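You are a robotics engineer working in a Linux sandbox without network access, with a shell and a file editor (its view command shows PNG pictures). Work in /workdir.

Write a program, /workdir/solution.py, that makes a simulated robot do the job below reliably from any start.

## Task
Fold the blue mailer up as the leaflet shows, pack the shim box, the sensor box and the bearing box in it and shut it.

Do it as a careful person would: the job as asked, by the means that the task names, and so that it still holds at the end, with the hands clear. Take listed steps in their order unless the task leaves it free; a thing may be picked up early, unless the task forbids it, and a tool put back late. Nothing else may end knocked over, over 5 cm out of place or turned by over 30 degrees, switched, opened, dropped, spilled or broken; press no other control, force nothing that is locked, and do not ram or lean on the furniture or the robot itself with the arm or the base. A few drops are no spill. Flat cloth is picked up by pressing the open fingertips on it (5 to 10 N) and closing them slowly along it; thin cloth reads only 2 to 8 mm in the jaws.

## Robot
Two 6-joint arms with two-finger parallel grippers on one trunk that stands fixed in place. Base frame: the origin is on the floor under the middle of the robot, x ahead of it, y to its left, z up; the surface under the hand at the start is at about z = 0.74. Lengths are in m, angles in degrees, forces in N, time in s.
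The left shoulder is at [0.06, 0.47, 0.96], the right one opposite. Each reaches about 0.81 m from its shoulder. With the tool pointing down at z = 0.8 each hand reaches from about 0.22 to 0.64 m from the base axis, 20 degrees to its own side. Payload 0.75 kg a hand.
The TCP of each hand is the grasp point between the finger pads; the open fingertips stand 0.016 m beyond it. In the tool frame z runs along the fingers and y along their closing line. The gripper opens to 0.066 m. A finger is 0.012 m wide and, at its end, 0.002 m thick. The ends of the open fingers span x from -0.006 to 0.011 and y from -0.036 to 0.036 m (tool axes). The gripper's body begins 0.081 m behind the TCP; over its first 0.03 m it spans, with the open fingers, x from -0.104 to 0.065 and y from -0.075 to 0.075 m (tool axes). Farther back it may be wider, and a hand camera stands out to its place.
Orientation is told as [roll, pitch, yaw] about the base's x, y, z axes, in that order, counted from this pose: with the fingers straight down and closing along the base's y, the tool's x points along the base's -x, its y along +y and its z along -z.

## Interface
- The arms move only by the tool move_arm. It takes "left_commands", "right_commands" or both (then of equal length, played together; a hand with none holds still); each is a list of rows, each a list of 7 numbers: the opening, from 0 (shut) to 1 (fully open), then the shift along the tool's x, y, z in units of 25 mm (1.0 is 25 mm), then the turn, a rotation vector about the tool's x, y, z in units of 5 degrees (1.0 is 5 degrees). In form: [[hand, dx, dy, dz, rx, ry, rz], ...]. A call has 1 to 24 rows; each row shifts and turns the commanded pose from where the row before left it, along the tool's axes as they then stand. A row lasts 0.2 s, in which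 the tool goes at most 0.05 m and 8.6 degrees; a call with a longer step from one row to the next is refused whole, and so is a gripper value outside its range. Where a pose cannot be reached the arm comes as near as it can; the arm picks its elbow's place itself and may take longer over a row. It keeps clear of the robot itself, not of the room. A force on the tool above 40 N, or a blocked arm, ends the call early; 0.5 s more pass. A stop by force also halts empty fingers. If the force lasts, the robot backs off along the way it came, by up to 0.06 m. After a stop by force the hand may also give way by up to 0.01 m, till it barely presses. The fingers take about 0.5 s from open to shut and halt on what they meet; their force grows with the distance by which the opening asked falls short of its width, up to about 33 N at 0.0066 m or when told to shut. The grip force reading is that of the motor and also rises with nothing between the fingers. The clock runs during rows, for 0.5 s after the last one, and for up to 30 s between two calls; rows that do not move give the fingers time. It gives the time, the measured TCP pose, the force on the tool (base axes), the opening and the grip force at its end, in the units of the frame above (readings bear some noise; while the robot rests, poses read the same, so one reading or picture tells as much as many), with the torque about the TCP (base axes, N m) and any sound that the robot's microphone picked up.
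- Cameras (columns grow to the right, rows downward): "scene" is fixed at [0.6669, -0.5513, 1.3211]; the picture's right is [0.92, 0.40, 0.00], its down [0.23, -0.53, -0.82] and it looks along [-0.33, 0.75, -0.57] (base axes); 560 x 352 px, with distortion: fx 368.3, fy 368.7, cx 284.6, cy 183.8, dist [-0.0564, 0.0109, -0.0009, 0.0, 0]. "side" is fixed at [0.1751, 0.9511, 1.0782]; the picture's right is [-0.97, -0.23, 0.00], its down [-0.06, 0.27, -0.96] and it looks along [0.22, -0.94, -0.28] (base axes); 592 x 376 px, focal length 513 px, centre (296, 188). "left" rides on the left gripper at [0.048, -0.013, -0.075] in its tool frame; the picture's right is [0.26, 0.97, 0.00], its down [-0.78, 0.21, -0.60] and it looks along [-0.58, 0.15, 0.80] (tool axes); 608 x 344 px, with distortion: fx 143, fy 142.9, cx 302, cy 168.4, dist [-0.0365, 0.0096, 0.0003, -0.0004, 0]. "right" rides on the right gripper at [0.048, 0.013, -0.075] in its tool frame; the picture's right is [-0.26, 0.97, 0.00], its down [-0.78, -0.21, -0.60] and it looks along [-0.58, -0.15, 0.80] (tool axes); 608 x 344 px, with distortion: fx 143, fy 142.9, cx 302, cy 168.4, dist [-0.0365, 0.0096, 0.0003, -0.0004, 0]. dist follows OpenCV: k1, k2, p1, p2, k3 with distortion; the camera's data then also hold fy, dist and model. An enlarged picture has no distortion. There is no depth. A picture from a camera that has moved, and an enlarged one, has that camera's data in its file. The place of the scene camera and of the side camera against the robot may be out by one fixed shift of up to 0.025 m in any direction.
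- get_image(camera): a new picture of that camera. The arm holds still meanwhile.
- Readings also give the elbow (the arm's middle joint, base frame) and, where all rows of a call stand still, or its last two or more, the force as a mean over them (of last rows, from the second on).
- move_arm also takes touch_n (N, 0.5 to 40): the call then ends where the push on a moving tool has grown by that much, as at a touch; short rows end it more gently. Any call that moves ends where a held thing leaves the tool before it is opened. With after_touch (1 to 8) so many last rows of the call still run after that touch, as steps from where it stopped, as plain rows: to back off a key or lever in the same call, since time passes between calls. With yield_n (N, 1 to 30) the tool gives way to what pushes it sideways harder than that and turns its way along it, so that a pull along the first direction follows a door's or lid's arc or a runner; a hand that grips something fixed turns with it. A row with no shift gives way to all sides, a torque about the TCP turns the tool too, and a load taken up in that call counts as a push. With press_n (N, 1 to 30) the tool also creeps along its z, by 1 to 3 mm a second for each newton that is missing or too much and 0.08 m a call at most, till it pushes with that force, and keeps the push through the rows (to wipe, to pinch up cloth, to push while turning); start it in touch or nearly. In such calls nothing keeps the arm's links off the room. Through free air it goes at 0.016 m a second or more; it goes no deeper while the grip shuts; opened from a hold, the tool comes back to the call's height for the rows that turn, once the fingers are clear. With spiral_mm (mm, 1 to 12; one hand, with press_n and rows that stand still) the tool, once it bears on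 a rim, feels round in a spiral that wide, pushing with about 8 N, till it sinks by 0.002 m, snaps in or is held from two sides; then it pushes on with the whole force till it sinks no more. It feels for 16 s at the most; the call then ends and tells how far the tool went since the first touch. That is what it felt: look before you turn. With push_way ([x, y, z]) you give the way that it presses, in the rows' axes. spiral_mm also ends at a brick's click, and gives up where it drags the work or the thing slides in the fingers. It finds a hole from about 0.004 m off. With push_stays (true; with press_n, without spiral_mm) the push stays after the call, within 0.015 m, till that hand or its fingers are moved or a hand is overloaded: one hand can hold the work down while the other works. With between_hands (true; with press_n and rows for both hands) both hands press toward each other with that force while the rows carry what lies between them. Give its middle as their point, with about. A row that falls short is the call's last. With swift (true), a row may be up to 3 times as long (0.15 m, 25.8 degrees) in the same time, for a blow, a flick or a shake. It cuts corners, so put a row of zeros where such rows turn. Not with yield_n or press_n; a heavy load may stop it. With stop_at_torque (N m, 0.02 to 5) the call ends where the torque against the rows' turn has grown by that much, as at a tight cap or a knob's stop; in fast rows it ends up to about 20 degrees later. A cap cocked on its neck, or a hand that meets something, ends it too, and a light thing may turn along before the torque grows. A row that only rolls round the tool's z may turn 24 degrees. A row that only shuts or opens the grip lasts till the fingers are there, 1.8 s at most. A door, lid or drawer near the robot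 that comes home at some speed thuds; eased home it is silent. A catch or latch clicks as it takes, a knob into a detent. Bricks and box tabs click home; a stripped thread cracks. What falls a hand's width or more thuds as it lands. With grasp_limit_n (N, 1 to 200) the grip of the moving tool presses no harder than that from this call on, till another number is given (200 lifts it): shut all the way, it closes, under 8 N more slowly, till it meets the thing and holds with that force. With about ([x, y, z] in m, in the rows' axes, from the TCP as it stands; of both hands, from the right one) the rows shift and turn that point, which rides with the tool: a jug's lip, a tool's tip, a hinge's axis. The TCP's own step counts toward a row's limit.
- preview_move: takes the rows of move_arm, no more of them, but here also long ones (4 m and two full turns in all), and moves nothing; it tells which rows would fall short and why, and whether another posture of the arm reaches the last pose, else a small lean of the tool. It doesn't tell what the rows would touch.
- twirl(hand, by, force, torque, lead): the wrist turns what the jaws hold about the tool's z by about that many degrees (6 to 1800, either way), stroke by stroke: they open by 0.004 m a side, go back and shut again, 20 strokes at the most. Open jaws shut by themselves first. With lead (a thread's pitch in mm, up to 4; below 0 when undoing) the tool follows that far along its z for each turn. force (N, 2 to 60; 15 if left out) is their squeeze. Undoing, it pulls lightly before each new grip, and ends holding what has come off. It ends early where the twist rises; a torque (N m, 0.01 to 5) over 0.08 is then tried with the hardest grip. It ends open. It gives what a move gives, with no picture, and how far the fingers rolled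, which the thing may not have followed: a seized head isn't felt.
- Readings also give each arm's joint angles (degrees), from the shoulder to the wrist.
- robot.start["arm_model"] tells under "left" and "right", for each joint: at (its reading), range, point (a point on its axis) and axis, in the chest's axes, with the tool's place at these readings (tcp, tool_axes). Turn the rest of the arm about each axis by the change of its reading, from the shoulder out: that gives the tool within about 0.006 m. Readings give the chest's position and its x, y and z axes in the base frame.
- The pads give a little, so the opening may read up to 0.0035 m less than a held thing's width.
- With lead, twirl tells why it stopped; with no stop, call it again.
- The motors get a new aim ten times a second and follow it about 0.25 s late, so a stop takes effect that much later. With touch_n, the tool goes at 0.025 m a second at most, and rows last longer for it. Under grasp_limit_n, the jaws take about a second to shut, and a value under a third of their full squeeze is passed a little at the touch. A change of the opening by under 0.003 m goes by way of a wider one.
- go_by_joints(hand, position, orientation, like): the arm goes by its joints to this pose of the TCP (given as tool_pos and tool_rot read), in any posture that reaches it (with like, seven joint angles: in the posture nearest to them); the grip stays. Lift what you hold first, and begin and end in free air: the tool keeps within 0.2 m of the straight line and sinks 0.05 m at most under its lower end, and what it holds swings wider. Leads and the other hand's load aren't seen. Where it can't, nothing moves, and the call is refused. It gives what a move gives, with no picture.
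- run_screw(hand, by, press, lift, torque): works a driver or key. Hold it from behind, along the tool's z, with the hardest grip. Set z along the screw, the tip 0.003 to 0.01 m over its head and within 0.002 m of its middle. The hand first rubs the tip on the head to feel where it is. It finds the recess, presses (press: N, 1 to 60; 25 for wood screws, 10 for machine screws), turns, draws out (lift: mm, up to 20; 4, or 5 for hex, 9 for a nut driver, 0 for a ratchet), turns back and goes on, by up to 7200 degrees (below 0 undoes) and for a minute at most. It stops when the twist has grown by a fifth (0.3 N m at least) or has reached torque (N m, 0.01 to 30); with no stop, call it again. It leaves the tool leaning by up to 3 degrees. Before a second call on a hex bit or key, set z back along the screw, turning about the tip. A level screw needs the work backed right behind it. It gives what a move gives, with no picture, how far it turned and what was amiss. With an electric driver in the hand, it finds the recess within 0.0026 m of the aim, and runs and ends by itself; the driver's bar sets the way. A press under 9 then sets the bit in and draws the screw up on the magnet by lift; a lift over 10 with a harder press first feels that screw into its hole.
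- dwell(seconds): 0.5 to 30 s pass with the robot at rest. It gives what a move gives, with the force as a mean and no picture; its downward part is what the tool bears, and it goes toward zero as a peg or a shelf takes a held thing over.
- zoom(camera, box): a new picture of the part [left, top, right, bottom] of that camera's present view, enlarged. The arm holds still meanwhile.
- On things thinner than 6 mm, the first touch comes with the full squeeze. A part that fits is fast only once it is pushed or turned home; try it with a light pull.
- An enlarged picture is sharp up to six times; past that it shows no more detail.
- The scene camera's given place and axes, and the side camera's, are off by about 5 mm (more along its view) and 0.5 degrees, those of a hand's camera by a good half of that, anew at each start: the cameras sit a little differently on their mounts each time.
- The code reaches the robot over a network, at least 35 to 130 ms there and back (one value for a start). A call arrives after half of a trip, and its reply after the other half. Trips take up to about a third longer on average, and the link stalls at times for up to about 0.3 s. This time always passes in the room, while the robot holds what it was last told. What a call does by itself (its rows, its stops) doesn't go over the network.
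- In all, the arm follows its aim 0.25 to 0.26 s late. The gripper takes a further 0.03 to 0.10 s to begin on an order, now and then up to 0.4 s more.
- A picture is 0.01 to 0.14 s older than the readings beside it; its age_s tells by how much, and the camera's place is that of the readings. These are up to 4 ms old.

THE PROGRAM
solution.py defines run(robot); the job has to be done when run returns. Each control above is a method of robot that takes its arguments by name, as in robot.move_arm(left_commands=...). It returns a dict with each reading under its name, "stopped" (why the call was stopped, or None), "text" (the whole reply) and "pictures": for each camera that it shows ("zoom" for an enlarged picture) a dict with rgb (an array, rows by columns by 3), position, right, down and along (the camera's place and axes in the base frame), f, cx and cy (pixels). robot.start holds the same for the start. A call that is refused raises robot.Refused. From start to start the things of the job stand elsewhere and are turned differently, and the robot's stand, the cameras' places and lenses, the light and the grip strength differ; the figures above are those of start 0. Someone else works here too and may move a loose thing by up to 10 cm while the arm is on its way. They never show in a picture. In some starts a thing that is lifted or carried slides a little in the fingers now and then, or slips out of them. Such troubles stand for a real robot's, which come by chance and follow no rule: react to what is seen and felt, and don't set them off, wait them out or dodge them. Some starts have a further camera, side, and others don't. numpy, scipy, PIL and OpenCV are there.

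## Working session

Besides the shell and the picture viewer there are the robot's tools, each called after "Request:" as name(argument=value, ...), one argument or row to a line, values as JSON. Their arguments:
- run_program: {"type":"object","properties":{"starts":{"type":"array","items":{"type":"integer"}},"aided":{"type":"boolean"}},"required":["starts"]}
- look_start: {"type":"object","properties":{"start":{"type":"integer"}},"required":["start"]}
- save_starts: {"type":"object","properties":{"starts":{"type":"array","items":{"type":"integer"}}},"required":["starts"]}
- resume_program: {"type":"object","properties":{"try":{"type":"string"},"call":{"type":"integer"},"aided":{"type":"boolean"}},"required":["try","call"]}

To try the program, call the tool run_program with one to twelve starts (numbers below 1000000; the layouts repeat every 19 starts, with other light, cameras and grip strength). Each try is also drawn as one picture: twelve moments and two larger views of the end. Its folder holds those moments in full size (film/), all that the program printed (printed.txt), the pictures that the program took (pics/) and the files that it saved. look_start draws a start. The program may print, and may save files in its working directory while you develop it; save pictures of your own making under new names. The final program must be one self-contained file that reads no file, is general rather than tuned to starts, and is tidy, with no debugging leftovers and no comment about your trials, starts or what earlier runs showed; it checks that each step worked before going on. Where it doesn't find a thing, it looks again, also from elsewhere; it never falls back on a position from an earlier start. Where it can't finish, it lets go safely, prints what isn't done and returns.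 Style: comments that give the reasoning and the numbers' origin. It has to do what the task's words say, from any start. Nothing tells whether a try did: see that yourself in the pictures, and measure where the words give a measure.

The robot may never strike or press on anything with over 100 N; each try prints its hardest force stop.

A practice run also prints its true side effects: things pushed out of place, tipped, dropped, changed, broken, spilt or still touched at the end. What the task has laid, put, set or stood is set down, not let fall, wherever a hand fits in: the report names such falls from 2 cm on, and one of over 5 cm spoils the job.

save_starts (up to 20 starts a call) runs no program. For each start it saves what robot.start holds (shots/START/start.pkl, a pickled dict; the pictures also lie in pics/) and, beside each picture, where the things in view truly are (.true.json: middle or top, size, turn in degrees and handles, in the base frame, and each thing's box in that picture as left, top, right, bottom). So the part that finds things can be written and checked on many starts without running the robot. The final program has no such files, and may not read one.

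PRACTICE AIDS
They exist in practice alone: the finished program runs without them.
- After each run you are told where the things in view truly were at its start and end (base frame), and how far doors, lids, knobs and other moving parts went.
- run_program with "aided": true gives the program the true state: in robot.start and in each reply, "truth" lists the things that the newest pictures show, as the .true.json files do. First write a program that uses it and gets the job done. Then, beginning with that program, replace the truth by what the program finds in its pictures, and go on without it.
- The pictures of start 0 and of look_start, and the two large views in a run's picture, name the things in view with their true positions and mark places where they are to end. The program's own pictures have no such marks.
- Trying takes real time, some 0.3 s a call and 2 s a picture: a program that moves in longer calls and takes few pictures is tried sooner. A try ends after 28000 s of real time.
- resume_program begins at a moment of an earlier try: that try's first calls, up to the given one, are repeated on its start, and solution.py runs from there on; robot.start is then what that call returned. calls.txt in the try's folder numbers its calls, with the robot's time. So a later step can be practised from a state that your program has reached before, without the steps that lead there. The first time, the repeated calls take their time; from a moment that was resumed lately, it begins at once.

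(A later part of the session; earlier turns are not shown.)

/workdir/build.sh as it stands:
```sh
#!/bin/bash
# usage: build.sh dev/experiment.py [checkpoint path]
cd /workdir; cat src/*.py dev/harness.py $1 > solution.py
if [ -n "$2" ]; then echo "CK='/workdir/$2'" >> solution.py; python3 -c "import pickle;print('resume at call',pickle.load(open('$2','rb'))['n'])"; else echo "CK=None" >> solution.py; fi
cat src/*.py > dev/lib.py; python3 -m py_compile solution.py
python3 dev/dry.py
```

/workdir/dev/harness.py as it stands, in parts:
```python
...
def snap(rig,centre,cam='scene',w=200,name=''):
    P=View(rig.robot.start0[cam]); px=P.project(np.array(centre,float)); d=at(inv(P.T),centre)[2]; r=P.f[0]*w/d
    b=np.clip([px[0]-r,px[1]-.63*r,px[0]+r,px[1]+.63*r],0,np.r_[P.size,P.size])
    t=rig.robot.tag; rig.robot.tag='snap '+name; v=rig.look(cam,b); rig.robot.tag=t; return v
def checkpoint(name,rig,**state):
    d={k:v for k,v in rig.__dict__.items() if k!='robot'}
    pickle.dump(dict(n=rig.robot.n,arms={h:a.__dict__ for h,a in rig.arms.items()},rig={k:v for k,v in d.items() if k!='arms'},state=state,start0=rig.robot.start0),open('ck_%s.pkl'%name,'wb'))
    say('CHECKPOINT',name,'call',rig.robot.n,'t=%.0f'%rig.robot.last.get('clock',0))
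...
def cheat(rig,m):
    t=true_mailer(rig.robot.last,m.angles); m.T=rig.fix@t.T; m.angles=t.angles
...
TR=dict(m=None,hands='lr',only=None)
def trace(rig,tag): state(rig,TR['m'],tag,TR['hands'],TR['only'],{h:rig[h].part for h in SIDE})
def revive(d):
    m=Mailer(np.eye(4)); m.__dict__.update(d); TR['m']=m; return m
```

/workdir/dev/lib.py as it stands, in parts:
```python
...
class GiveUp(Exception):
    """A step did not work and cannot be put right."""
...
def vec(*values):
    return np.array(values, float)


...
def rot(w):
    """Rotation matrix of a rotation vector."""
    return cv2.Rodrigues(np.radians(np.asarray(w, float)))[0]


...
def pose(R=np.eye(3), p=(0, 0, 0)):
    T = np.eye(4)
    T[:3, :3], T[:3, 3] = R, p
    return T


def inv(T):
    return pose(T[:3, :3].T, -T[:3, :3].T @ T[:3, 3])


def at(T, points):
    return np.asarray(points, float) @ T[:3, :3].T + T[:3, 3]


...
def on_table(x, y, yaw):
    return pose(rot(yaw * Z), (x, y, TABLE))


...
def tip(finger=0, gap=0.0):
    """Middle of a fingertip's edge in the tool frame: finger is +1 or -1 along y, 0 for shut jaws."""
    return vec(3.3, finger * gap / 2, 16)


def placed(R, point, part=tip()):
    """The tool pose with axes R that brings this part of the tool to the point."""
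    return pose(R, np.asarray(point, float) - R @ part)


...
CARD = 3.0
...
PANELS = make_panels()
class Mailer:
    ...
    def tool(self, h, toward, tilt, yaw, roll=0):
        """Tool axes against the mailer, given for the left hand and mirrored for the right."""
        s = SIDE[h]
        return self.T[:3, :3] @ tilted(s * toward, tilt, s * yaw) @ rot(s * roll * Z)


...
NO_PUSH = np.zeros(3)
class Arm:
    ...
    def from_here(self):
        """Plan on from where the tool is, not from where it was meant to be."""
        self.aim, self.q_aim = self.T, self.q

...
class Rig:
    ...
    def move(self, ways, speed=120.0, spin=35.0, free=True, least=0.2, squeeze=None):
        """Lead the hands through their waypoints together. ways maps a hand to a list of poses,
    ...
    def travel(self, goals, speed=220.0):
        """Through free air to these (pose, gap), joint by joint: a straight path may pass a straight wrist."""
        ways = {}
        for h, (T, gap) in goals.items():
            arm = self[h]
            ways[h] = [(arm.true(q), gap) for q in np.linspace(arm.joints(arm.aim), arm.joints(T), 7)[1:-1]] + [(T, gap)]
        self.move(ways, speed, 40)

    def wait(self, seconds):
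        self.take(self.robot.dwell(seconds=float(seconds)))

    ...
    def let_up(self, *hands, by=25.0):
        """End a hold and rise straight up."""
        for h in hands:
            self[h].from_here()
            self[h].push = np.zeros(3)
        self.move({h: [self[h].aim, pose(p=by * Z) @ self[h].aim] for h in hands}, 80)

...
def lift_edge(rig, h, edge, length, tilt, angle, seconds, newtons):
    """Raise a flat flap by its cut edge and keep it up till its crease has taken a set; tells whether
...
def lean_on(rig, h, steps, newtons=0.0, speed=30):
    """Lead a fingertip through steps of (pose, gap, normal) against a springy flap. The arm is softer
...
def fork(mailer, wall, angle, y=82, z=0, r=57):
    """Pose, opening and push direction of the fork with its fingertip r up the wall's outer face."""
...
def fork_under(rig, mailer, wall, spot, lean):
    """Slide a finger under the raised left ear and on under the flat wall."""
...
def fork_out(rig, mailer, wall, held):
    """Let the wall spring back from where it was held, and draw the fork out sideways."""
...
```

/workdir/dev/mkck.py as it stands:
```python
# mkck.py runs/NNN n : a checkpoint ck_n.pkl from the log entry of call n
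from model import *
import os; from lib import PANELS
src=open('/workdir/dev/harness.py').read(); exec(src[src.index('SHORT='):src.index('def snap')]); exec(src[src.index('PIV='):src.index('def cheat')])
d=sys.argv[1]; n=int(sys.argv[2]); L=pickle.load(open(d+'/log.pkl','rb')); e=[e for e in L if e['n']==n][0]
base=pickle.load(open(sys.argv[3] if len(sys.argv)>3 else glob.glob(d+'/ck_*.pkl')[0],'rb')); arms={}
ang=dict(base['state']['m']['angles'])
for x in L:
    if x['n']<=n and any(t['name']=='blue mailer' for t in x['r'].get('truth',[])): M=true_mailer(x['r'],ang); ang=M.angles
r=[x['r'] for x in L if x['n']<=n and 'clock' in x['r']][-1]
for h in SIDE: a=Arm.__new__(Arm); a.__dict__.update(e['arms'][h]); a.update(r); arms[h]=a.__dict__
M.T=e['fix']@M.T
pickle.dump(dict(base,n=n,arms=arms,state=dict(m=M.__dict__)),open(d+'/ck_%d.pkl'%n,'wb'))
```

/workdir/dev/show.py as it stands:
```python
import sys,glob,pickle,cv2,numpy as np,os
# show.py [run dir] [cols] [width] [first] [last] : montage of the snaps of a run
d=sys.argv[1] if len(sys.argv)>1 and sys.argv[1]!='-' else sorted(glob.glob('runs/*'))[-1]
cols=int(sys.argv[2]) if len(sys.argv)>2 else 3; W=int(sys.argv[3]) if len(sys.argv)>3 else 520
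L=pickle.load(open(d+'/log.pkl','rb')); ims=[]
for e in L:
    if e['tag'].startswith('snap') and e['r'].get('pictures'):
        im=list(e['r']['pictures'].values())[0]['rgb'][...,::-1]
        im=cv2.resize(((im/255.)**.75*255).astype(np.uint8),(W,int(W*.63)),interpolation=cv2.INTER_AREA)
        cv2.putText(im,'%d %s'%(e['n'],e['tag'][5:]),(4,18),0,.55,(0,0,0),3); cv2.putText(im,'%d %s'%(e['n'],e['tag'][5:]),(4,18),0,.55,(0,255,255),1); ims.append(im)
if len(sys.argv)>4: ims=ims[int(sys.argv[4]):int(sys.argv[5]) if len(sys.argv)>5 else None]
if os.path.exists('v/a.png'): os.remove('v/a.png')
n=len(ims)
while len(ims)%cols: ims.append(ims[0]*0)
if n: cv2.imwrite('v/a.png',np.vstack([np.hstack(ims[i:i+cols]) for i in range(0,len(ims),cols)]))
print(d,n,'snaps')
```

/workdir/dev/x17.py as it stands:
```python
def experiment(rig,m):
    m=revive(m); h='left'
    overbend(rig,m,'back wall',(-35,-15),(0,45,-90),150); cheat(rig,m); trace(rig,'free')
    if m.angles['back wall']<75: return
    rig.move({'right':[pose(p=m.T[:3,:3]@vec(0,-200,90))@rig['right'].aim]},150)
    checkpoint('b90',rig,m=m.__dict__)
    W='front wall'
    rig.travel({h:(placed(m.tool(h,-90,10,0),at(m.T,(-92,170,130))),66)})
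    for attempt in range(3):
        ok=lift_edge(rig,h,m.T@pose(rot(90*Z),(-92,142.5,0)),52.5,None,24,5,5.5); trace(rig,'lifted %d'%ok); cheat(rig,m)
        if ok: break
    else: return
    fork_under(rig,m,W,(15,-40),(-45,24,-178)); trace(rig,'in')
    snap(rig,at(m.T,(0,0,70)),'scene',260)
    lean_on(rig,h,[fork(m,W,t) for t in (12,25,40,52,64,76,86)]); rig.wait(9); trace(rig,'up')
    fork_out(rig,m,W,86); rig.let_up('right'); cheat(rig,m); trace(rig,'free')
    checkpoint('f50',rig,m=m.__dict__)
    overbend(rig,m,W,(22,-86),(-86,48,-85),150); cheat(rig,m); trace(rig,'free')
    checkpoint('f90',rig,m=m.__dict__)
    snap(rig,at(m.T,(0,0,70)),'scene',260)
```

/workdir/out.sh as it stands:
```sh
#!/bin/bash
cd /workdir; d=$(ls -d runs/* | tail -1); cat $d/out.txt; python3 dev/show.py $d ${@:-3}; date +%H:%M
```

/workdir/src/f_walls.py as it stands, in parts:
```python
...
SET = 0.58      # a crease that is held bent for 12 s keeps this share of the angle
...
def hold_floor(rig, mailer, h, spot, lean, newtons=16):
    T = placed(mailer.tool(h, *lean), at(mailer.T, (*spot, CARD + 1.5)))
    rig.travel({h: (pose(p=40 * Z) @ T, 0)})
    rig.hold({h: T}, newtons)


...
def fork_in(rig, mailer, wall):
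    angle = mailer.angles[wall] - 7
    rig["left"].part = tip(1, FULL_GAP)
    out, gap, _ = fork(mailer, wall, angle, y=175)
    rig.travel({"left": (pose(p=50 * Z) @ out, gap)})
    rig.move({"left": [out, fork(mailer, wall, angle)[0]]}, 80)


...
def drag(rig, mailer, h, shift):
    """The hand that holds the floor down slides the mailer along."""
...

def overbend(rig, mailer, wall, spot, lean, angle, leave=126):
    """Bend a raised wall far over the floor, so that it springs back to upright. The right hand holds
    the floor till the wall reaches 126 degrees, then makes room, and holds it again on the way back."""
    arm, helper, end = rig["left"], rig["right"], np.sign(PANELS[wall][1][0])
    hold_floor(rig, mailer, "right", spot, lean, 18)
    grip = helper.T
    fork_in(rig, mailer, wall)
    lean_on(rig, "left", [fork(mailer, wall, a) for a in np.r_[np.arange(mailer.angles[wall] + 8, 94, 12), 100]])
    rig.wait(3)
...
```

```bash
cd /workdir && ./out.sh 2
```

```text
push [-2.3 -0.2 -7.7]
N12 t145 l[23 83 46] e[7 -1 2] r[-34 -15 3] e[0 0 0] M(381,11,0 y7 t0) B=131 lid=-6 Ltop=1 Rfe=1
N8 t145 l[23 83 46] e[7 -1 2] r[-35 -15 3] e[0 0 0] M(381,11,0 y7 t0) B=131 lid=-6 Ltop=1 Rfe=1
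N5 t146 l[23 83 46] e[7 -1 2] r[-35 -15 3] e[0 0 0] M(381,11,0 y7 t0) B=131 lid=-6 Ltop=1 Rfe=1
N2 t147 l[23 83 46] e[7 -1 2] r[-34 -15 3] e[0 0 -1] M(381,11,1 y7 t0) B=131 lid=-6 Ltop=1 Rfe=1
N0 t148 l[23 84 46] e[7 -1 2] r[-34 -16 3] e[0 0 -1] M(381,11,0 y7 t0) B=131 lid=-6 Ltop=1 Rfe=1
z3 t148 l[23 84 46] e[7 -1 2] r[-36 -17 3] e[2 2 2] M(381,11,0 y7 t0) B=131 lid=-5 Ltop=1 Rfe=1
z6 t149 l[23 84 46] e[7 -1 2] r[-36 -17 5] e[2 2 3] M(381,11,1 y7 t0) B=131 lid=-6 Ltop=1 Rfe=1
z10 t150 l[23 84 46] e[7 -1 2] r[-36 -17 8] e[2 3 4] M(381,11,1 y7 t0) B=131 lid=-6 Ltop=1 Rfe=1
y30 t151 l[25 84 46] e[8 -1 3] r[-38 -42 10] e[1 1 2] M(382,9,0 y10 t0) B=129 lid=-2 Ltop=1 Rfe=1
y60 t152 l[26 84 45] e[9 -1 3] r[-39 -71 12] e[0 1 0] M(381,8,0 y11 t0) lid=-1 Lbe=1 Ltop=1 Rfe=1
y100 t154 l[26 84 45] e[10 -1 3] r[-41 -111 12] e[0 1 1] M(381,8,0 y11 t0) B=128 Lbe=1 Ltop=1 Rfe=1
y150 t155 l[26 84 45] e[10 -1 3] r[-45 -161 14] e[0 1 -2] M(381,8,0 y11 t0) Ltop=1 Rfe=1
y230 t158 l[25 84 45] e[10 -1 4] r[-52 -240 13] e[1 0 -1] M(381,8,0 y11 t0) B=129 lid=-1 Ltop=1
runs/040_start1 0 snaps
09:57
```

```bash
cd /workdir && python3 dev/mkck.py runs/040_start1 98 runs/035_start1/ck_b30.pkl && cat > dev/x18.py <<'E'
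def experiment(rig,m):
    m=revive(m); arm=rig['left']; W='back wall'; TR['hands']='l'
    x, y, z = at(inv(m.T @ pose(p=(56.5, 0, CARD / 2))) @ arm.T, arm.part); r=np.hypot(x,z)
    def press(a, newtons):
        T, gap, way = fork(m, W, a, y, r=r); return T, gap, newtons * way
    n=lean_on(rig,'left',[fork(m,W,a,y,r=r) for a in (130,136,142,148,150,150)],8)
    for _ in range(3):
        rig.wait(2.5); n=lean_on(rig,'left',[fork(m,W,150,y,r=r)],n)
    for a,N in ((140,7),(132,6),(126,5),(122,5),(118,4.5),(114,4),(110,3.5),(106,3),(102,2.5),(98,2),(94,1),(88,0),(80,0)):
        rig.move({'left':[press(a,N)]},25,20,free=False); trace(rig,'%d'%a)
E
./build.sh dev/x18.py runs/040_start1/ck_98.pkl
```

```text
resume at call 98
dry: 24 s 
```

Request:
resume_program(
  try="040_start1",
  call=98,
  aided=true,
)

```text
start 1: the program ran to its end; ended at 185 s after 25 calls; force stops 0; side effects: none; picture: runs/041_start1/film.png
truly, at the start (base frame, m): blue mailer middle [0.298, -0.024, 0.741], turned -61.0 degrees; shim box middle [0.337, 0.45, 0.748], turned 135.0 degrees; blue mailer inside top [0.301, -0.022, 0.743], turned -61.0 degrees; sensor box middle [0.496, 0.313, 0.748], turned 99.0 degrees; bearing box middle [0.226, -0.379, 0.748], turned 143.0 degrees; blue mailer left lid wing middle [0.407, 0.16, 0.741], turned to 0.0 degrees (shut 90.0, open 0.0); blue mailer left back ear middle [0.323, 0.121, 0.741], turned to 0.0 degrees (shut 90.0, open 0.0); blue mailer right outer wall middle [0.36, -0.138, 0.741], turned to -0.0 degrees (shut 90.0, open 0.0); blue mailer right wall top middle [0.379, -0.173, 0.741], turned to 0.0 degrees (shut 90.0, open 0.0); blue mailer right front ear middle [0.272, -0.169, 0.741], turned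 to -0.0 degrees (shut 90.0, open 0.0); blue mailer right back ear middle [0.433, -0.081, 0.741], turned to 0.0 degrees (shut 90.0, open 0.0); blue mailer left inner wall middle [0.198, 0.16, 0.741], turned to 0.0 degrees (shut 90.0, open 0.0); blue mailer right inner wall middle [0.398, -0.207, 0.741], turned to 0.0 degrees (shut 90.0, open 0.0); blue mailer front wall middle [0.216, -0.068, 0.741], turned to -0.0 degrees (shut 90.0, open 0.0); blue mailer left wall top middle [0.216, 0.125, 0.741], turned to 0.0 degrees (shut 90.0, open 0.0); blue mailer back wall middle [0.379, 0.021, 0.741], turned to -0.0 degrees (shut 90.0, open 0.0)
truly, at the end (base frame, m): blue mailer middle [0.363, 0.002, 0.741], turned -73.0 degrees; shim box middle [0.337, 0.45, 0.748], turned 135.0 degrees; blue mailer inside top [0.367, 0.003, 0.743], turned -73.0 degrees; sensor box middle [0.507, 0.222, 0.748], turned 98.0 degrees; bearing box middle [0.226, -0.379, 0.748], turned 143.0 degrees; blue mailer left back ear middle [0.388, 0.13, 0.776], turned to -3.3 degrees (shut 90.0, open 0.0); blue mailer left lid wing middle [0.398, 0.127, 0.868], turned to -1.3 degrees (shut 90.0, open 0.0); blue mailer right inner wall middle [0.424, -0.198, 0.742], turned to -0.0 degrees (shut 90.0, open 0.0); blue mailer right wall top middle [0.413, -0.16, 0.742], turned to 0.1 degrees (shut 90.0, open 0.0); blue mailer back wall middle [0.421, 0.02, 0.778], turned to 83.8 degrees (shut 90.0, open 0.0); blue mailer left outer wall middle [0.324, 0.126, 0.741], turned to -0.0 degrees (shut 90.0, open 0.0); blue mailer lid middle [0.43, 0.023, 0.869], turned to -0.1 degrees (shut 90.0, open 0.0); blue mailer right front ear middle [0.309, -0.135, 0.742], turned to 0.9 degrees (shut 90.0, open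 0.0); blue mailer left wall top middle [0.313, 0.164, 0.742], turned to 0.7 degrees (shut 90.0, open 0.0); blue mailer right outer wall middle [0.401, -0.122, 0.742], turned to 0.0 degrees (shut 90.0, open 0.0); blue mailer left inner wall middle [0.301, 0.202, 0.742], turned to -0.0 degrees (shut 90.0, open 0.0)
truly, parts that move: blue mailer left lid wing turns from 90 (shut) to 0 (open) degrees: 0 at the start, -4.3 to 0.2 on the way, -1.3 at the end; blue mailer left back ear turns from 90 (shut) to 0 (open) degrees: 0 at the start, -16.6 to 0.7 on the way, -3.3 at the end; blue mailer right outer wall turns from 90 (shut) to 0 (open) degrees: -0 at the start, -0 to 0.2 on the way, 0 at the end; blue mailer right wall top turns from 90 (shut) to 0 (open) degrees: 0 at the start, 0 to 0.1 on the way, 0.1 at the end; blue mailer right front ear turns from 90 (shut) to 0 (open) degrees: -0 at the start, -0 to 0.9 on the way, 0.9 at the end; blue mailer right back ear turns from 90 (shut) to 0 (open) degrees: 0 at the start, 0 to 0 on the way, 0 at the end; blue mailer left inner wall turns from 90 (shut) to 0 (open) degrees: 0 at the start, 0 to 0 on the way, -0 at the end; blue mailer right inner wall turns from 90 (shut) to 0 (open) degrees: 0 at the start, 0 to 0 on the way, -0 at the end
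```

```bash
cd /workdir && ./out.sh 2
```

```text
lean F6.8 t159 l[22 83 41] e[4 0 3] M(379,8,1 y11 t0) B=136 Lbe=-1 Ltop=1
lean F6.8 t159 l[21 84 40] e[2 -1 -1] M(378,8,0 y11 t0) B=137 Lbe=-2 Ltop=1
lean F7.9 t160 l[20 83 38] e[-1 0 -3] M(377,9,0 y12 t0) B=138 Lbe=-4 Ltop=1
lean F10.4 t161 l[20 83 37] e[-4 0 -6] M(377,9,0 y12 t0) B=139 Lbe=-5 Ltop=1
lean F12.0 t162 l[20 82 36] e[-4 0 -6] M(377,9,1 y12 t0) B=141 Lbe=-8 Ltop=1
lean F12.0 t163 l[19 82 35] e[-2 0 -6] M(376,9,0 y12 t0) B=142 Lbe=-10 Ltop=1 Lwing=-1
lean F12.0 t167 l[18 83 35] e[-1 -1 -5] M(376,9,0 y12 t0) B=143 Lbe=-14 Ltop=1 Lwing=-3
lean F12.0 t170 l[19 83 34] e[-1 -1 -5] M(376,9,0 y12 t0) B=143 Lbe=-16 Ltop=1 Lwing=-4
lean F12.0 t174 l[19 83 34] e[-1 -1 -4] M(375,9,0 y12 t0) B=144 Lbe=-16 Ltop=1 Lwing=-4
140 t175 l[20 83 34] e[4 -1 3] M(375,9,0 y12 t0) B=143 Lbe=-17 Ltop=1 Lwing=-4
132 t176 l[24 83 36] e[5 -1 6] M(376,8,0 y12 t0) B=139 Lbe=-10 Ltop=1 Lwing=-2 Rfe=1
126 t177 l[26 83 38] e[8 -1 8] M(375,8,0 y12 t0) B=136 Lbe=-5 Ltop=1 Lwing=-1 Rfe=1
122 t178 l[29 82 40] e[10 -1 7] M(374,8,0 y13 t0) B=130 Lbe=-3 Ltop=1 Lwing=-1 Rfe=1
118 t179 l[31 82 41] e[12 0 8] M(374,7,0 y13 t0) B=127 Lbe=-3 Ltop=1 Lwing=-1 Rfe=1
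114 t180 l[41 82 44] e[11 0 7] M(371,6,0 y14 t0) B=113 Lbe=-3 Ltop=1 Lwing=-1 Rfe=1
110 t180 l[53 80 45] e[12 0 7] M(365,3,0 y16 t0) B=95 Lbe=-3 Ltop=1 Lwing=-1 Rfe=1
106 t181 l[59 79 46] e[12 0 7] M(363,2,0 y17 t0) B=88 Lbe=-3 Ltop=1 Lwing=-1 Rfe=1
102 t182 l[63 78 49] e[12 1 5] M(363,2,0 y17 t0) B=84 Lbe=-3 Ltop=1 Lwing=-1 Rfe=1
98 t183 l[68 78 51] e[10 1 4] M(363,2,0 y17 t0) B=84 Lbe=-3 Ltop=1 Lwing=-1 Rfe=1
94 t183 l[76 78 52] e[7 0 3] M(363,2,0 y17 t0) B=84 Lbe=-3 Ltop=1 Lwing=-1 Rfe=1
88 t184 l[86 77 53] e[2 0 2] M(363,2,0 y17 t0) B=84 Lbe=-3 Ltop=1 Lwing=-1 Rfe=1
80 t185 l[93 76 51] e[2 0 3] M(363,2,0 y17 t0) B=84 Lbe=-3 Ltop=1 Lwing=-1 Rfe=1
runs/041_start1 0 snaps
09:59
```

```bash
cd /workdir && python3 - <<'E'
s=open('src/f_walls.py').read()
a=s.index('def overbend')
s=s[:a]+'''def overbend(rig, mailer, wall, spot, lean, angle):
    """Bend a raised wall far over the floor, so that it springs back to upright. The right hand holds
    the floor till the wall passes 127 degrees, and then has to make room; from about 120 degrees on,
    the push is steep enough for the table's friction to hold the mailer."""
    arm, helper, end = rig["left"], rig["right"], np.sign(PANELS[wall][1][0])
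    hold_floor(rig, mailer, "right", spot, lean, 18)
    grip, y, r = helper.T, 82, 61
    fork_in(rig, mailer, wall)
    lean_on(rig, "left", [fork(mailer, wall, a, r=r) for a in
                          np.r_[np.arange(mailer.angles[wall] + 8, 94, 12), 100]])
    rig.wait(3)

    def press(a, newtons):
        T, gap, way = fork(mailer, wall, a, y, r=r)
        arm.part = tip(1, gap)
        return T, gap, newtons * way

    def felt():
        """The wall's angle and the fingertip's place on it; the tip's corner stands 3.5 mm proud."""
        x, y, z = at(inv(mailer.T @ pose(p=(56.5 * end, 0, CARD / 2))) @ arm.T, arm.part)
        return np.degrees(np.arctan2(z, x * end) + 3.5 / np.hypot(x, z)), y, np.hypot(x, z)
    rig.move({"left": [press(110, 6.5)]}, 15, 10, free=False)
    for newtons in np.arange(7.5, 16, 1.2):
        rig.move({"left": [press(125, newtons)]}, 15, 10, free=False)
        rig.wait(1.5)
        mailer.T, grip = pose(p=(at(helper.T, tip()) - at(grip, tip())) * (1, 1, 0)) @ mailer.T, helper.T
        trace(rig, "F%.1f felt %.0f" % (newtons, felt()[0]))
        if felt()[0] > 127:
            break
    rig.wait(4)
    helper.from_here()
    rig.move({"right": [(grip, 0, NO_PUSH), pose(p=7 * Z) @ grip,
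                        pose(p=mailer.T[:3, :3] @ (0, -220, 7)) @ grip]}, 80, free=False)
    trace(rig, "solo")
    _, y, r = felt()
    for a in (134, 141, angle, angle, angle, angle, angle, angle):
        rig.move({"left": [press(a - 2, newtons)]}, 15, 10, free=False)
        if a == angle:
            rig.wait(1.5)
        trace(rig, "F%.1f felt %.0f" % (newtons, felt()[0]))
        newtons = float(np.clip(newtons + 0.4 * (a - felt()[0]), 7, 18))
    held = felt()[0]
    snap(rig, at(mailer.T, (0, 0, 70)), "scene", 260)
    rig.move({"left": [press(135, 6), press(122, 3), press(108, 0), press(SET * held - 10, 0)]}, 45, 30, free=False)
    trace(rig, "back")
    mailer.angles[wall] = SET * held
    out = fork(mailer, wall, SET * held - 10, y=175)[0]
    rig.move({"left": [out, pose(p=70 * Z) @ out], "right": [helper.aim, pose(p=90 * Z) @ helper.aim]}, 100)
    arm.part = tip()
'''
open('src/f_walls.py','w').write(s)
s=open('dev/x17.py').read()
s=s.replace("(-35,-15),(0,45,-90),150","(-38,-15),(0,49,-90),149").replace("(-86,48,-85),150","(-86,48,-85),149")
s=s.replace("    rig.move({'right':[pose(p=m.T[:3,:3]@vec(0,-200,90))@rig['right'].aim]},150)\n","")
s=s.replace("    W='front wall'\n","""    W='front wall'
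    hold_floor(rig,m,'right',(0,-20),(-45,24,-178),12); drag(rig,m,'right',on_table(390,15,0)[:3,3]-m.T[:3,3]); rig.let_up('right'); cheat(rig,m); trace(rig,'dragged')
""")
open('dev/x17.py','w').write(s)
E
./build.sh dev/x17.py runs/035_start1/ck_b30.pkl
```

```text
resume at call 68
dry: 192 s hold_floor:760 right rail/table 3; lift_edge:684 left rail/o_rail 5; lift_edge:686 left rail/o_rail 6; lift_edge:693 left rail/o_rail 5; lift_edge:701 left rail/o_rail -0; lift_edge:709 left rail/o_rail -4; lift_edge:709 left rail/o_f-1 9
```

Request:
resume_program(
  try="035_start1",
  call=68,
  aided=true,
)

```text
start 1: the program ran to its end; ended at 116 s after 4 calls; force stops 0; side effects: spares box is still touched; picture: runs/042_start1/film.png
truly, at the start (base frame, m): blue mailer middle [0.298, -0.024, 0.741], turned -61.0 degrees; shim box middle [0.337, 0.45, 0.748], turned 135.0 degrees; blue mailer inside top [0.301, -0.022, 0.743], turned -61.0 degrees; sensor box middle [0.496, 0.313, 0.748], turned 99.0 degrees; bearing box middle [0.226, -0.379, 0.748], turned 143.0 degrees; blue mailer left lid wing middle [0.407, 0.16, 0.741], turned to 0.0 degrees (shut 90.0, open 0.0); blue mailer left back ear middle [0.323, 0.121, 0.741], turned to 0.0 degrees (shut 90.0, open 0.0); blue mailer right outer wall middle [0.36, -0.138, 0.741], turned to -0.0 degrees (shut 90.0, open 0.0); blue mailer right wall top middle [0.379, -0.173, 0.741], turned to 0.0 degrees (shut 90.0, open 0.0); blue mailer right front ear middle [0.272, -0.169, 0.741], turned to -0.0 degrees (shut 90.0, open 0.0); blue mailer right back ear middle [0.433, -0.081, 0.741], turned to 0.0 degrees (shut 90.0, open 0.0); blue mailer left inner wall middle [0.198, 0.16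, 0.741], turned to 0.0 degrees (shut 90.0, open 0.0); blue mailer right inner wall middle [0.398, -0.207, 0.741], turned to 0.0 degrees (shut 90.0, open 0.0); blue mailer front wall middle [0.216, -0.068, 0.741], turned to -0.0 degrees (shut 90.0, open 0.0); blue mailer left wall top middle [0.216, 0.125, 0.741], turned to 0.0 degrees (shut 90.0, open 0.0); blue mailer back wall middle [0.379, 0.021, 0.741], turned to -0.0 degrees (shut 90.0, open 0.0)
truly, at the end (base frame, m): blue mailer middle [0.384, 0.012, 0.741], turned -84.0 degrees; shim box middle [0.337, 0.45, 0.748], turned 135.0 degrees; blue mailer inside top [0.388, 0.013, 0.743], turned -84.0 degrees; sensor box middle [0.496, 0.313, 0.748], turned 99.0 degrees; bearing box middle [0.226, -0.379, 0.748], turned 143.0 degrees; blue mailer front wall middle [0.292, 0.003, 0.742], turned to 0.1 degrees (shut 90.0, open 0.0); blue mailer right front ear middle [0.304, -0.111, 0.742], turned to 0.1 degrees (shut 90.0, open 0.0); blue mailer left back ear middle [0.456, 0.135, 0.765], turned to 10.4 degrees (shut 90.0, open 0.0); blue mailer right outer wall middle [0.397, -0.117, 0.742], turned to 0.0 degrees (shut 90.0, open 0.0); blue mailer left front ear middle [0.282, 0.118, 0.742], turned to 0.2 degrees (shut 90.0, open 0.0); blue mailer left lid wing middle [0.535, 0.137, 0.812], turned to 0.3 degrees (shut 90.0, open 0.0); blue mailer back wall middle [0.471, 0.021, 0.762], turned to 34.1 degrees (shut 90.0, open 0.0); blue mailer left wall top middle [0.368, 0.181, 0.742], turned to 0.0 degrees (shut 90.0, open 0.0); blue mailer left outer wall middle [0.372, 0.142, 0.742], turned to 0.0 degrees (shut 90.0, open 0.0); blue mailer left inner wall middle [0.364, 0.22, 0.742], turned to 0.0 degrees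 (shut 90.0, open 0.0); blue mailer right wall top middle [0.401, -0.157, 0.742], turned to 0.2 degrees (shut 90.0, open 0.0)
truly, parts that move: blue mailer left lid wing turns from 90 (shut) to 0 (open) degrees: 0 at the start, 0 to 0.3 on the way, 0.3 at the end; blue mailer left back ear turns from 90 (shut) to 0 (open) degrees: 0 at the start, 0 to 10.4 on the way, 10.4 at the end; blue mailer right outer wall turns from 90 (shut) to 0 (open) degrees: -0 at the start, -0 to -0 on the way, 0 at the end; blue mailer right wall top turns from 90 (shut) to 0 (open) degrees: 0 at the start, 0 to 0.2 on the way, 0.2 at the end; blue mailer right front ear turns from 90 (shut) to 0 (open) degrees: -0 at the start, -0 to 0.1 on the way, 0.1 at the end; blue mailer right back ear turns from 90 (shut) to 0 (open) degrees: 0 at the start, 0 to 0.1 on the way, 0.1 at the end; blue mailer left inner wall turns from 90 (shut) to 0 (open) degrees: 0 at the start, 0 to 0 on the way, 0 at the end; blue mailer right inner wall turns from 90 (shut) to 0 (open) degrees: 0 at the start, 0 to 0 on the way, 0 at the end
```

```bash
cd /workdir && ./out.sh 2
```

```text
   [72] TEXT right hand out of reach, approached as far as the arm can: row 1 (row 1: the arm would meet the robot's body; short by 0.019 m and 3.0 degrees)
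Traceback (most recent call last):
  File "solution.py", line 908, in run
    try: experiment(rig,**state)
         ~~~~~~~~~~^^^^^^^^^^^^^
  File "solution.py", line 955, in experiment
    overbend(rig,m,'back wall',(-38,-15),(0,49,-90),149); cheat(rig,m); trace(rig,'free')
    ~~~~~~~~^^^^^^^^^^^^^^^^^^^^^^^^^^^^^^^^^^^^^^^^^^^^
  File "solution.py", line 809, in overbend
    hold_floor(rig, mailer, "right", spot, lean, 18)
    ~~~~~~~~~~^^^^^^^^^^^^^^^^^^^^^^^^^^^^^^^^^^^^^^
  File "solution.py", line 760, in hold_floor
    rig.hold({h: T}, newtons)
    ~~~~~~~~^^^^^^^^^^^^^^^^^
  File "solution.py", line 580, in hold
    self.move({h: [self[h].aim] * 2 for h in poses})
    ~~~~~~~~~^^^^^^^^^^^^^^^^^^^^^^^^^^^^^^^^^^^^^^^
  File "solution.py", line 542, in move
    raise GiveUp("a move fell short")
<run_path>.GiveUp: a move fell short

runs/042_start1 0 snaps
10:00
```

```bash
cd /workdir && cat > dev/x17.py <<'E'
def first_pass(rig,m,W,spot,lean):
    h='left'; end=np.sign(PANELS[W][1][0])
    rig.travel({h:(placed(m.tool(h,-90,10,0),at(m.T,(92*end,170,130))),66)})
    for attempt in range(4):
        ok=lift_edge(rig,h,m.T@pose(rot(90*Z),(92*end,142.5,0)),52.5,None,24,5,5.5); trace(rig,'lifted %d'%ok); cheat(rig,m)
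        if ok: break
    else: raise GiveUp('lift')
    fork_under(rig,m,W,spot,lean); trace(rig,'in')
    lean_on(rig,h,[fork(m,W,t) for t in (12,25,40,52,64,76,82)]); rig.wait(8); trace(rig,'up')
    fork_out(rig,m,W,84)
    drag(rig,m,'right',on_table(400,5,0)[:3,3]-m.T[:3,3]); rig.let_up('right'); cheat(rig,m); trace(rig,'free')
def experiment(rig,m):
    m=revive(m); h='left'
    first_pass(rig,m,'back wall',(5,-10),(5,30,-85))
    checkpoint('b45',rig,m=m.__dict__)
    overbend(rig,m,'back wall',(-36,-15),(0,47,-90),149); cheat(rig,m); trace(rig,'free')
    checkpoint('b90',rig,m=m.__dict__)
    if m.angles['back wall']<75: return
    first_pass(rig,m,'front wall',(15,-40),(-45,24,-178))
    checkpoint('f50',rig,m=m.__dict__)
    overbend(rig,m,'front wall',(22,-86),(-86,48,-85),149); cheat(rig,m); trace(rig,'free')
    checkpoint('f90',rig,m=m.__dict__)
    snap(rig,at(m.T,(0,0,70)),'scene',260)
E
./build.sh dev/x17.py runs/022_start1/ck_shifted.pkl
```

```text
resume at call 37
dry: 232 s 
```

Request:
resume_program(
  try="022_start1",
  call=37,
  aided=true,
)

```text
start 1: the program ran to its end; ended at 191 s after 81 calls; force stops 0; side effects: spares box front is still touched; picture: runs/043_start1/film.png
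truly, at the start (base frame, m): blue mailer middle [0.298, -0.024, 0.741], turned -61.0 degrees; shim box middle [0.337, 0.45, 0.748], turned 135.0 degrees; blue mailer inside top [0.301, -0.022, 0.743], turned -61.0 degrees; sensor box middle [0.496, 0.313, 0.748], turned 99.0 degrees; bearing box middle [0.226, -0.379, 0.748], turned 143.0 degrees; blue mailer left lid wing middle [0.407, 0.16, 0.741], turned to 0.0 degrees (shut 90.0, open 0.0); blue mailer left back ear middle [0.323, 0.121, 0.741], turned to 0.0 degrees (shut 90.0, open 0.0); blue mailer right outer wall middle [0.36, -0.138, 0.741], turned to -0.0 degrees (shut 90.0, open 0.0); blue mailer right wall top middle [0.379, -0.173, 0.741], turned to 0.0 degrees (shut 90.0, open 0.0); blue mailer right front ear middle [0.272, -0.169, 0.741], turned to -0.0 degrees (shut 90.0, open 0.0); blue mailer right back ear middle [0.433, -0.081, 0.741], turned to 0.0 degrees (shut 90.0, open 0.0); blue mailer left inner wall middle [0.198, 0.16, 0.741], turned to 0.0 degrees (shut 90.0, open 0.0); blue mailer right inner wall middle [0.398, -0.207, 0.741], turned to 0.0 degrees (shut 90.0, open 0.0); blue mailer front wall middle [0.216, -0.068, 0.741], turned to -0.0 degrees (shut 90.0, open 0.0); blue mailer left wall top middle [0.216, 0.125, 0.741], turned to 0.0 degrees (shut 90.0, open 0.0); blue mailer back wall middle [0.379, 0.021, 0.741], turned to -0.0 degrees (shut 90.0, open 0.0)
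truly, at the end (base frame, m): blue mailer middle [0.355, -0.012, 0.741], turned -68.0 degrees; shim box middle [0.337, 0.45, 0.748], turned 135.0 degrees; blue mailer inside top [0.358, -0.011, 0.743], turned -68.0 degrees; sensor box middle [0.496, 0.313, 0.748], turned 99.0 degrees; bearing box middle [0.226, -0.379, 0.748], turned 143.0 degrees; blue mailer left front ear middle [0.226, 0.06, 0.742], turned to 0.1 degrees (shut 90.0, open 0.0); blue mailer left outer wall middle [0.306, 0.108, 0.741], turned to -0.0 degrees (shut 90.0, open 0.0); blue mailer left wall top middle [0.291, 0.145, 0.742], turned to 0.7 degrees (shut 90.0, open 0.0); blue mailer front wall middle [0.269, -0.047, 0.742], turned to 0.1 degrees (shut 90.0, open 0.0); blue mailer left inner wall middle [0.276, 0.181, 0.742], turned to 0.0 degrees (shut 90.0, open 0.0); blue mailer right inner wall middle [0.433, -0.206, 0.742], turned to -0.0 degrees (shut 90.0, open 0.0); blue mailer right wall top middle [0.419, -0.17, 0.742], turned to 0.2 degrees (shut 90.0, open 0.0); blue mailer right front ear middle [0.313, -0.154, 0.742], turned to 1.1 degrees (shut 90.0, open 0.0); blue mailer right outer wall middle [0.404, -0.133, 0.742], turned to 0.0 degrees (shut 90.0, open 0.0); blue mailer left back ear middle [0.374, 0.12, 0.775], turned to 6.3 degrees (shut 90.0, open 0.0); blue mailer right back ear middle [0.463, -0.093, 0.774], turned to -0.1 degrees (shut 90.0, open 0.0)
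truly, parts that move: blue mailer left lid wing turns from 90 (shut) to 0 (open) degrees: 0 at the start, -0.6 to 0.3 on the way, -0.6 at the end; blue mailer left back ear turns from 90 (shut) to 0 (open) degrees: 0 at the start, 0 to 27.3 on the way, 6.3 at the end; blue mailer right outer wall turns from 90 (shut) to 0 (open) degrees: -0 at the start, -0 to 0.6 on the way, 0 at the end; blue mailer right wall top turns from 90 (shut) to 0 (open) degrees: 0 at the start, 0 to 0.3 on the way, 0.2 at the end; blue mailer right front ear turns from 90 (shut) to 0 (open) degrees: -0 at the start, -0 to 1.1 on the way, 1.1 at the end; blue mailer right back ear turns from 90 (shut) to 0 (open) degrees: 0 at the start, -0.1 to 0.1 on the way, -0.1 at the end; blue mailer left inner wall turns from 90 (shut) to 0 (open) degrees: 0 at the start, 0 to 0 on the way, 0 at the end; blue mailer right inner wall turns from 90 (shut) to 0 (open) degrees: 0 at the start, 0 to 0 on the way, -0 at the end
```

```bash
cd /workdir && ./out.sh 2
```

```text
lifted 0 t62 l[94 121 31] e[-3 -1 -3] r[-50 -333 221] e[0 1 -1] M(336,-7,1 y4 t0) Lbe=4
lifted 1 t81 l[91 117 28] e[0 1 -1] r[-46 -332 223] e[0 1 -3] M(337,-9,1 y4 t0) Lbe=10
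in t96 l[111 92 3] e[-3 -4 0] r[7 -10 3] e[0 0 0] M(337,-8,0 y3 t0) B=2 lid=-2 Lbe=25
lean F3.1 t97 l[112 90 5] e[-1 -7 6] r[7 -10 2] e[-1 1 0] M(338,-9,0 y3 t0) B=5 lid=-6 Lbe=25
lean F5.2 t98 l[108 90 21] e[-3 -6 3] r[7 -10 2] e[-1 1 0] M(338,-9,0 y2 t0) B=21 Lbe=17
lean F6.5 t100 l[100 89 36] e[-3 -3 1] r[7 -10 2] e[-2 1 0] M(339,-9,0 y2 t0) B=38 Lbe=13
lean F6.8 t101 l[90 87 45] e[-1 -3 0] r[7 -10 2] e[-1 1 0] M(338,-9,0 y2 t0) B=53 Lbe=13
lean F6.3 t102 l[78 83 52] e[3 0 0] r[7 -10 2] e[-1 1 1] M(338,-9,0 y3 t0) B=68 Lbe=13
lean F5.3 t104 l[64 82 55] e[6 1 1] r[7 -10 2] e[-1 1 1] M(338,-9,0 y3 t0) B=83 Lbe=13
lean F4.4 t104 l[58 82 56] e[6 1 2] r[7 -10 2] e[-1 1 1] M(338,-9,0 y3 t0) B=90 Lbe=13
up t113 l[56 81 56] e[8 2 2] r[7 -10 2] e[-1 1 1] M(337,-9,0 y3 t0) B=92 Lbe=13
free t122 l[18 162 134] e[-1 -2 0] r[6 -12 23] e[0 2 5] M(402,7,0 y5 t0) B=41 Lbe=12
CHECKPOINT b45 call 77 t=122
lean F0.6 t133 l[98 82 44] e[0 0 2] r[-39 -16 3] e[3 2 1] M(402,7,0 y5 t0) B=47 Lbe=12
lean F1.1 t134 l[89 82 52] e[-1 0 2] r[-39 -16 3] e[3 2 1] M(402,7,0 y5 t0) B=58 Lbe=12
lean F1.5 t135 l[78 82 58] e[-1 0 1] r[-39 -16 3] e[3 2 1] M(402,7,0 y5 t0) B=70 Lbe=12
lean F1.7 t136 l[65 82 61] e[-1 0 1] r[-39 -16 3] e[3 2 1] M(402,7,0 y5 t0) B=82 Lbe=12
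lean F2.0 t138 l[50 82 62] e[-3 0 0] r[-39 -16 3] e[3 2 1] M(402,7,0 y5 t0) B=96 Lbe=12
F7.5 felt 129 t147 l[24 82 50] e[3 -2 2] r[-38 -16 2] e[5 2 1] M(399,8,0 y6 t0) B=127 Lbe=1 Ltop=1 Rfe=1
solo t155 l[72 77 48] e[11 -1 5] r[-52 -218 11] e[-1 0 -2] M(363,-8,0 y19 t0) B=75 Lbe=6 Ltop=1 Rfe=1
F7.5 felt 145 t156 l[71 79 41] e[9 -3 8] r[-55 -216 12] e[-1 0 -2] M(360,-10,0 y20 t0) B=74 Lbe=6 Ltop=1 Rfe=1
F7.0 felt 153 t158 l[71 80 34] e[8 -4 10] r[-56 -214 12] e[-1 0 -2] M(357,-11,0 y21 t0) B=72 Lbe=6 Ltop=1 Rfe=1
F7.0 felt 162 t161 l[70 81 25] e[7 -4 12] r[-57 -213 12] e[0 0 -3] M(355,-13,0 y22 t0) B=70 Lbe=6 Ltop=1 Rfe=1
F7.0 felt 160 t164 l[70 80 26] e[7 -4 11] r[-57 -214 12] e[0 1 -3] M(355,-13,0 y22 t0) B=70 Lbe=6 Ltop=1 Rfe=1
F7.0 felt 160 t166 l[70 80 27] e[7 -3 10] r[-57 -214 12] e[0 1 -3] M(355,-13,0 y22 t0) B=70 Lbe=6 Ltop=1 Rfe=1
F7.0 felt 159 t169 l[71 80 27] e[6 -3 10] r[-57 -214 13] e[0 1 -3] M(355,-13,0 y22 t0) B=70 Lbe=6 Ltop=1 Rfe=1
F7.0 felt 159 t172 l[71 79 28] e[6 -3 9] r[-57 -214 13] e[0 1 -3] M(355,-13,0 y22 t0) B=70 Lbe=6 Ltop=1 Rfe=1
F7.0 felt 158 t175 l[71 79 29] e[6 -2 8] r[-57 -214 13] e[0 1 -4] M(355,-13,0 y22 t0) B=70 Lbe=6 Ltop=1 Rfe=1
back t178 l[137 57 62] e[0 3 2] r[-57 -213 13] e[0 1 -4] M(355,-13,1 y22 t0) B=68 tuck=-1 Lbe=6 Ltop=1 Rfe=1
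free t180 l[136 159 132] e[-3 2 3] r[-54 -213 100] e[-3 -1 -1] M(355,-12,1 y22 t0) tuck=-1 Lbe=6 Ltop=1 Rfe=1
CHECKPOINT b90 call 111 t=180
   [118] TEXT left hand out of reach, approached as far as the arm can: row 3 (row 3: the arm would meet the robot's body; short by 0.003 m and 0.0 degrees)
Traceback (most recent call last):
  File "solution.py", line 908, in run
    try: experiment(rig,**state)
         ~~~~~~~~~~^^^^^^^^^^^^^
  File "solution.py", line 971, in experiment
    first_pass(rig,m,'front wall',(15,-40),(-45,24,-178))
    ~~~~~~~~~~^^^^^^^^^^^^^^^^^^^^^^^^^^^^^^^^^^^^^^^^^^^
  File "solution.py", line 957, in first_pass
    ok=lift_edge(rig,h,m.T@pose(rot(90*Z),(92*end,142.5,0)),52.5,None,24,5,5.5); trace(rig,'lifted %d'%ok); cheat(rig,m)
  File "solution.py", line 686, in lift_edge
    rig.move({h: [to(-2)]}, 15, free=False)
    ~~~~~~~~^^^^^^^^^^^^^^^^^^^^^^^^^^^^^^^
  File "solution.py", line 542, in move
    raise GiveUp("a move fell short")
<run_path>.GiveUp: a move fell short

runs/043_start1 1 snaps
10:09
```

```bash
cd /workdir && python3 - <<'E'
s=open('src/f_walls.py').read()
a=s.index('def overbend')
s=s[:a]+'''def overbend(rig, mailer, wall, spot, lean, angle):
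    """Bend a raised wall far over the floor, so that it springs back to upright."""
    arm, helper, end = rig["left"], rig["right"], np.sign(PANELS[wall][1][0])
    hold_floor(rig, mailer, "right", spot, lean, 18)
    grip, y, r = helper.T, 82, 61
    fork_in(rig, mailer, wall)
    lean_on(rig, "left", [fork(mailer, wall, a, r=r) for a in
                          np.r_[np.arange(mailer.angles[wall] + 8, 94, 12), 100]])

    def press(a, newtons):
        T, gap, way = fork(mailer, wall, a, y, r=r)
        arm.part = tip(1, gap)
        return T, gap, newtons * way

    def felt():
        """The wall's angle and the fingertip's place on it; the tip's corner stands 3 mm proud."""
        x, y, z = at(inv(mailer.T @ pose(p=(56.5 * end, 0, CARD / 2))) @ arm.T, arm.part)
        return np.degrees(np.arctan2(z, x * end) + 3 / np.hypot(x, z)), y, np.hypot(x, z)
    newtons = 6.0
    for a in (110, 122, 134, 143) + (angle,) * 6:
        rig.move({"left": [press(a - 2, newtons)]}, 15, 10, free=False)
        rig.wait(1.5)
        mailer.T, grip = pose(p=(at(helper.T, tip()) - at(grip, tip())) * (1, 1, 0)) @ mailer.T, helper.T
        trace(rig, "F%.1f felt %.0f" % (newtons, felt()[0]))
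        newtons = float(np.clip(newtons + 0.4 * (a - felt()[0]) + 1.5 * (a < angle), 5, 20))
    held = felt()[0]
    snap(rig, at(mailer.T, (0, 0, 70)), "scene", 260)
    rig.move({"left": [press(135, 6), press(122, 3)]}, 45, 30, free=False)
    fork_out(rig, mailer, wall, held)
    rig.let_up("right")
'''
open('src/f_walls.py','w').write(s)
E
cat > dev/x18.py <<'E'
def experiment(rig,m):
    m=revive(m); h='left'
    overbend(rig,m,'back wall',(-38,-15),(0,47,-90),149); cheat(rig,m); trace(rig,'free')
    checkpoint('b90',rig,m=m.__dict__)
    snap(rig,at(m.T,(0,0,70)),'scene',260)
E
./build.sh dev/x18.py runs/043_start1/ck_b45.pkl
```

```text
resume at call 77
dry: 47 s 
```

Request:
resume_program(
  try="043_start1",
  call=77,
  aided=true,
)

```text
start 1: the program ran to its end; ended at 177 s after 37 calls; force stops 0; side effects: none; picture: runs/044_start1/film.png
truly, at the start (base frame, m): blue mailer middle [0.298, -0.024, 0.741], turned -61.0 degrees; shim box middle [0.337, 0.45, 0.748], turned 135.0 degrees; blue mailer inside top [0.301, -0.022, 0.743], turned -61.0 degrees; sensor box middle [0.496, 0.313, 0.748], turned 99.0 degrees; bearing box middle [0.226, -0.379, 0.748], turned 143.0 degrees; blue mailer left lid wing middle [0.407, 0.16, 0.741], turned to 0.0 degrees (shut 90.0, open 0.0); blue mailer left back ear middle [0.323, 0.121, 0.741], turned to 0.0 degrees (shut 90.0, open 0.0); blue mailer right outer wall middle [0.36, -0.138, 0.741], turned to -0.0 degrees (shut 90.0, open 0.0); blue mailer right wall top middle [0.379, -0.173, 0.741], turned to 0.0 degrees (shut 90.0, open 0.0); blue mailer right front ear middle [0.272, -0.169, 0.741], turned to -0.0 degrees (shut 90.0, open 0.0); blue mailer right back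 ear middle [0.433, -0.081, 0.741], turned to 0.0 degrees (shut 90.0, open 0.0); blue mailer left inner wall middle [0.198, 0.16, 0.741], turned to 0.0 degrees (shut 90.0, open 0.0); blue mailer right inner wall middle [0.398, -0.207, 0.741], turned to 0.0 degrees (shut 90.0, open 0.0); blue mailer front wall middle [0.216, -0.068, 0.741], turned to -0.0 degrees (shut 90.0, open 0.0); blue mailer left wall top middle [0.216, 0.125, 0.741], turned to 0.0 degrees (shut 90.0, open 0.0); blue mailer back wall middle [0.379, 0.021, 0.741], turned to -0.0 degrees (shut 90.0, open 0.0)
truly, at the end (base frame, m): blue mailer middle [0.399, 0.009, 0.741], turned -83.0 degrees; shim box middle [0.337, 0.45, 0.748], turned 135.0 degrees; blue mailer inside top [0.403, 0.009, 0.743], turned -83.0 degrees; sensor box middle [0.496, 0.313, 0.748], turned 99.0 degrees; bearing box middle [0.226, -0.379, 0.748], turned 143.0 degrees; blue mailer front wall middle [0.307, -0.002, 0.742], turned to 0.1 degrees (shut 90.0, open 0.0); blue mailer left lid wing middle [0.468, 0.127, 0.866], turned to 0.3 degrees (shut 90.0, open 0.0); blue mailer back wall middle [0.46, 0.016, 0.778], turned to 82.4 degrees (shut 90.0, open 0.0); blue mailer right front ear middle [0.321, -0.116, 0.742], turned to 1.0 degrees (shut 90.0, open 0.0); blue mailer left back ear middle [0.449, 0.13, 0.776], turned to -6.2 degrees (shut 90.0, open 0.0); blue mailer right outer wall middle [0.414, -0.12, 0.742], turned to 0.1 degrees (shut 90.0, open 0.0); blue mailer left front ear middle [0.295, 0.113, 0.742], turned to 0.1 degrees (shut 90.0, open 0.0); blue mailer left inner wall middle [0.375, 0.216, 0.742], turned to 0.0 degrees (shut 90.0, open 0.0); blue mailer left wall top middle [0.38, 0.178, 0.742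], turned to 1.0 degrees (shut 90.0, open 0.0); blue mailer right back ear middle [0.477, -0.098, 0.776], turned to -8.7 degrees (shut 90.0, open 0.0); blue mailer left outer wall middle [0.384, 0.138, 0.742], turned to 0.0 degrees (shut 90.0, open 0.0)
truly, parts that move: blue mailer left lid wing turns from 90 (shut) to 0 (open) degrees: 0 at the start, 0 to 0.3 on the way, 0.3 at the end; blue mailer left back ear turns from 90 (shut) to 0 (open) degrees: 0 at the start, -21.8 to 27.3 on the way, -6.2 at the end; blue mailer right outer wall turns from 90 (shut) to 0 (open) degrees: -0 at the start, -0 to 0.5 on the way, 0.1 at the end; blue mailer right wall top turns from 90 (shut) to 0 (open) degrees: 0 at the start, 0 to 0.3 on the way, 0.2 at the end; blue mailer right front ear turns from 90 (shut) to 0 (open) degrees: -0 at the start, -0 to 1 on the way, 1 at the end; blue mailer right back ear turns from 90 (shut) to 0 (open) degrees: 0 at the start, -8.7 to 0.1 on the way, -8.7 at the end; blue mailer left inner wall turns from 90 (shut) to 0 (open) degrees: 0 at the start, 0 to 0 on the way, 0 at the end; blue mailer right inner wall turns from 90 (shut) to 0 (open) degrees: 0 at the start, 0 to 0 on the way, -0 at the end
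```

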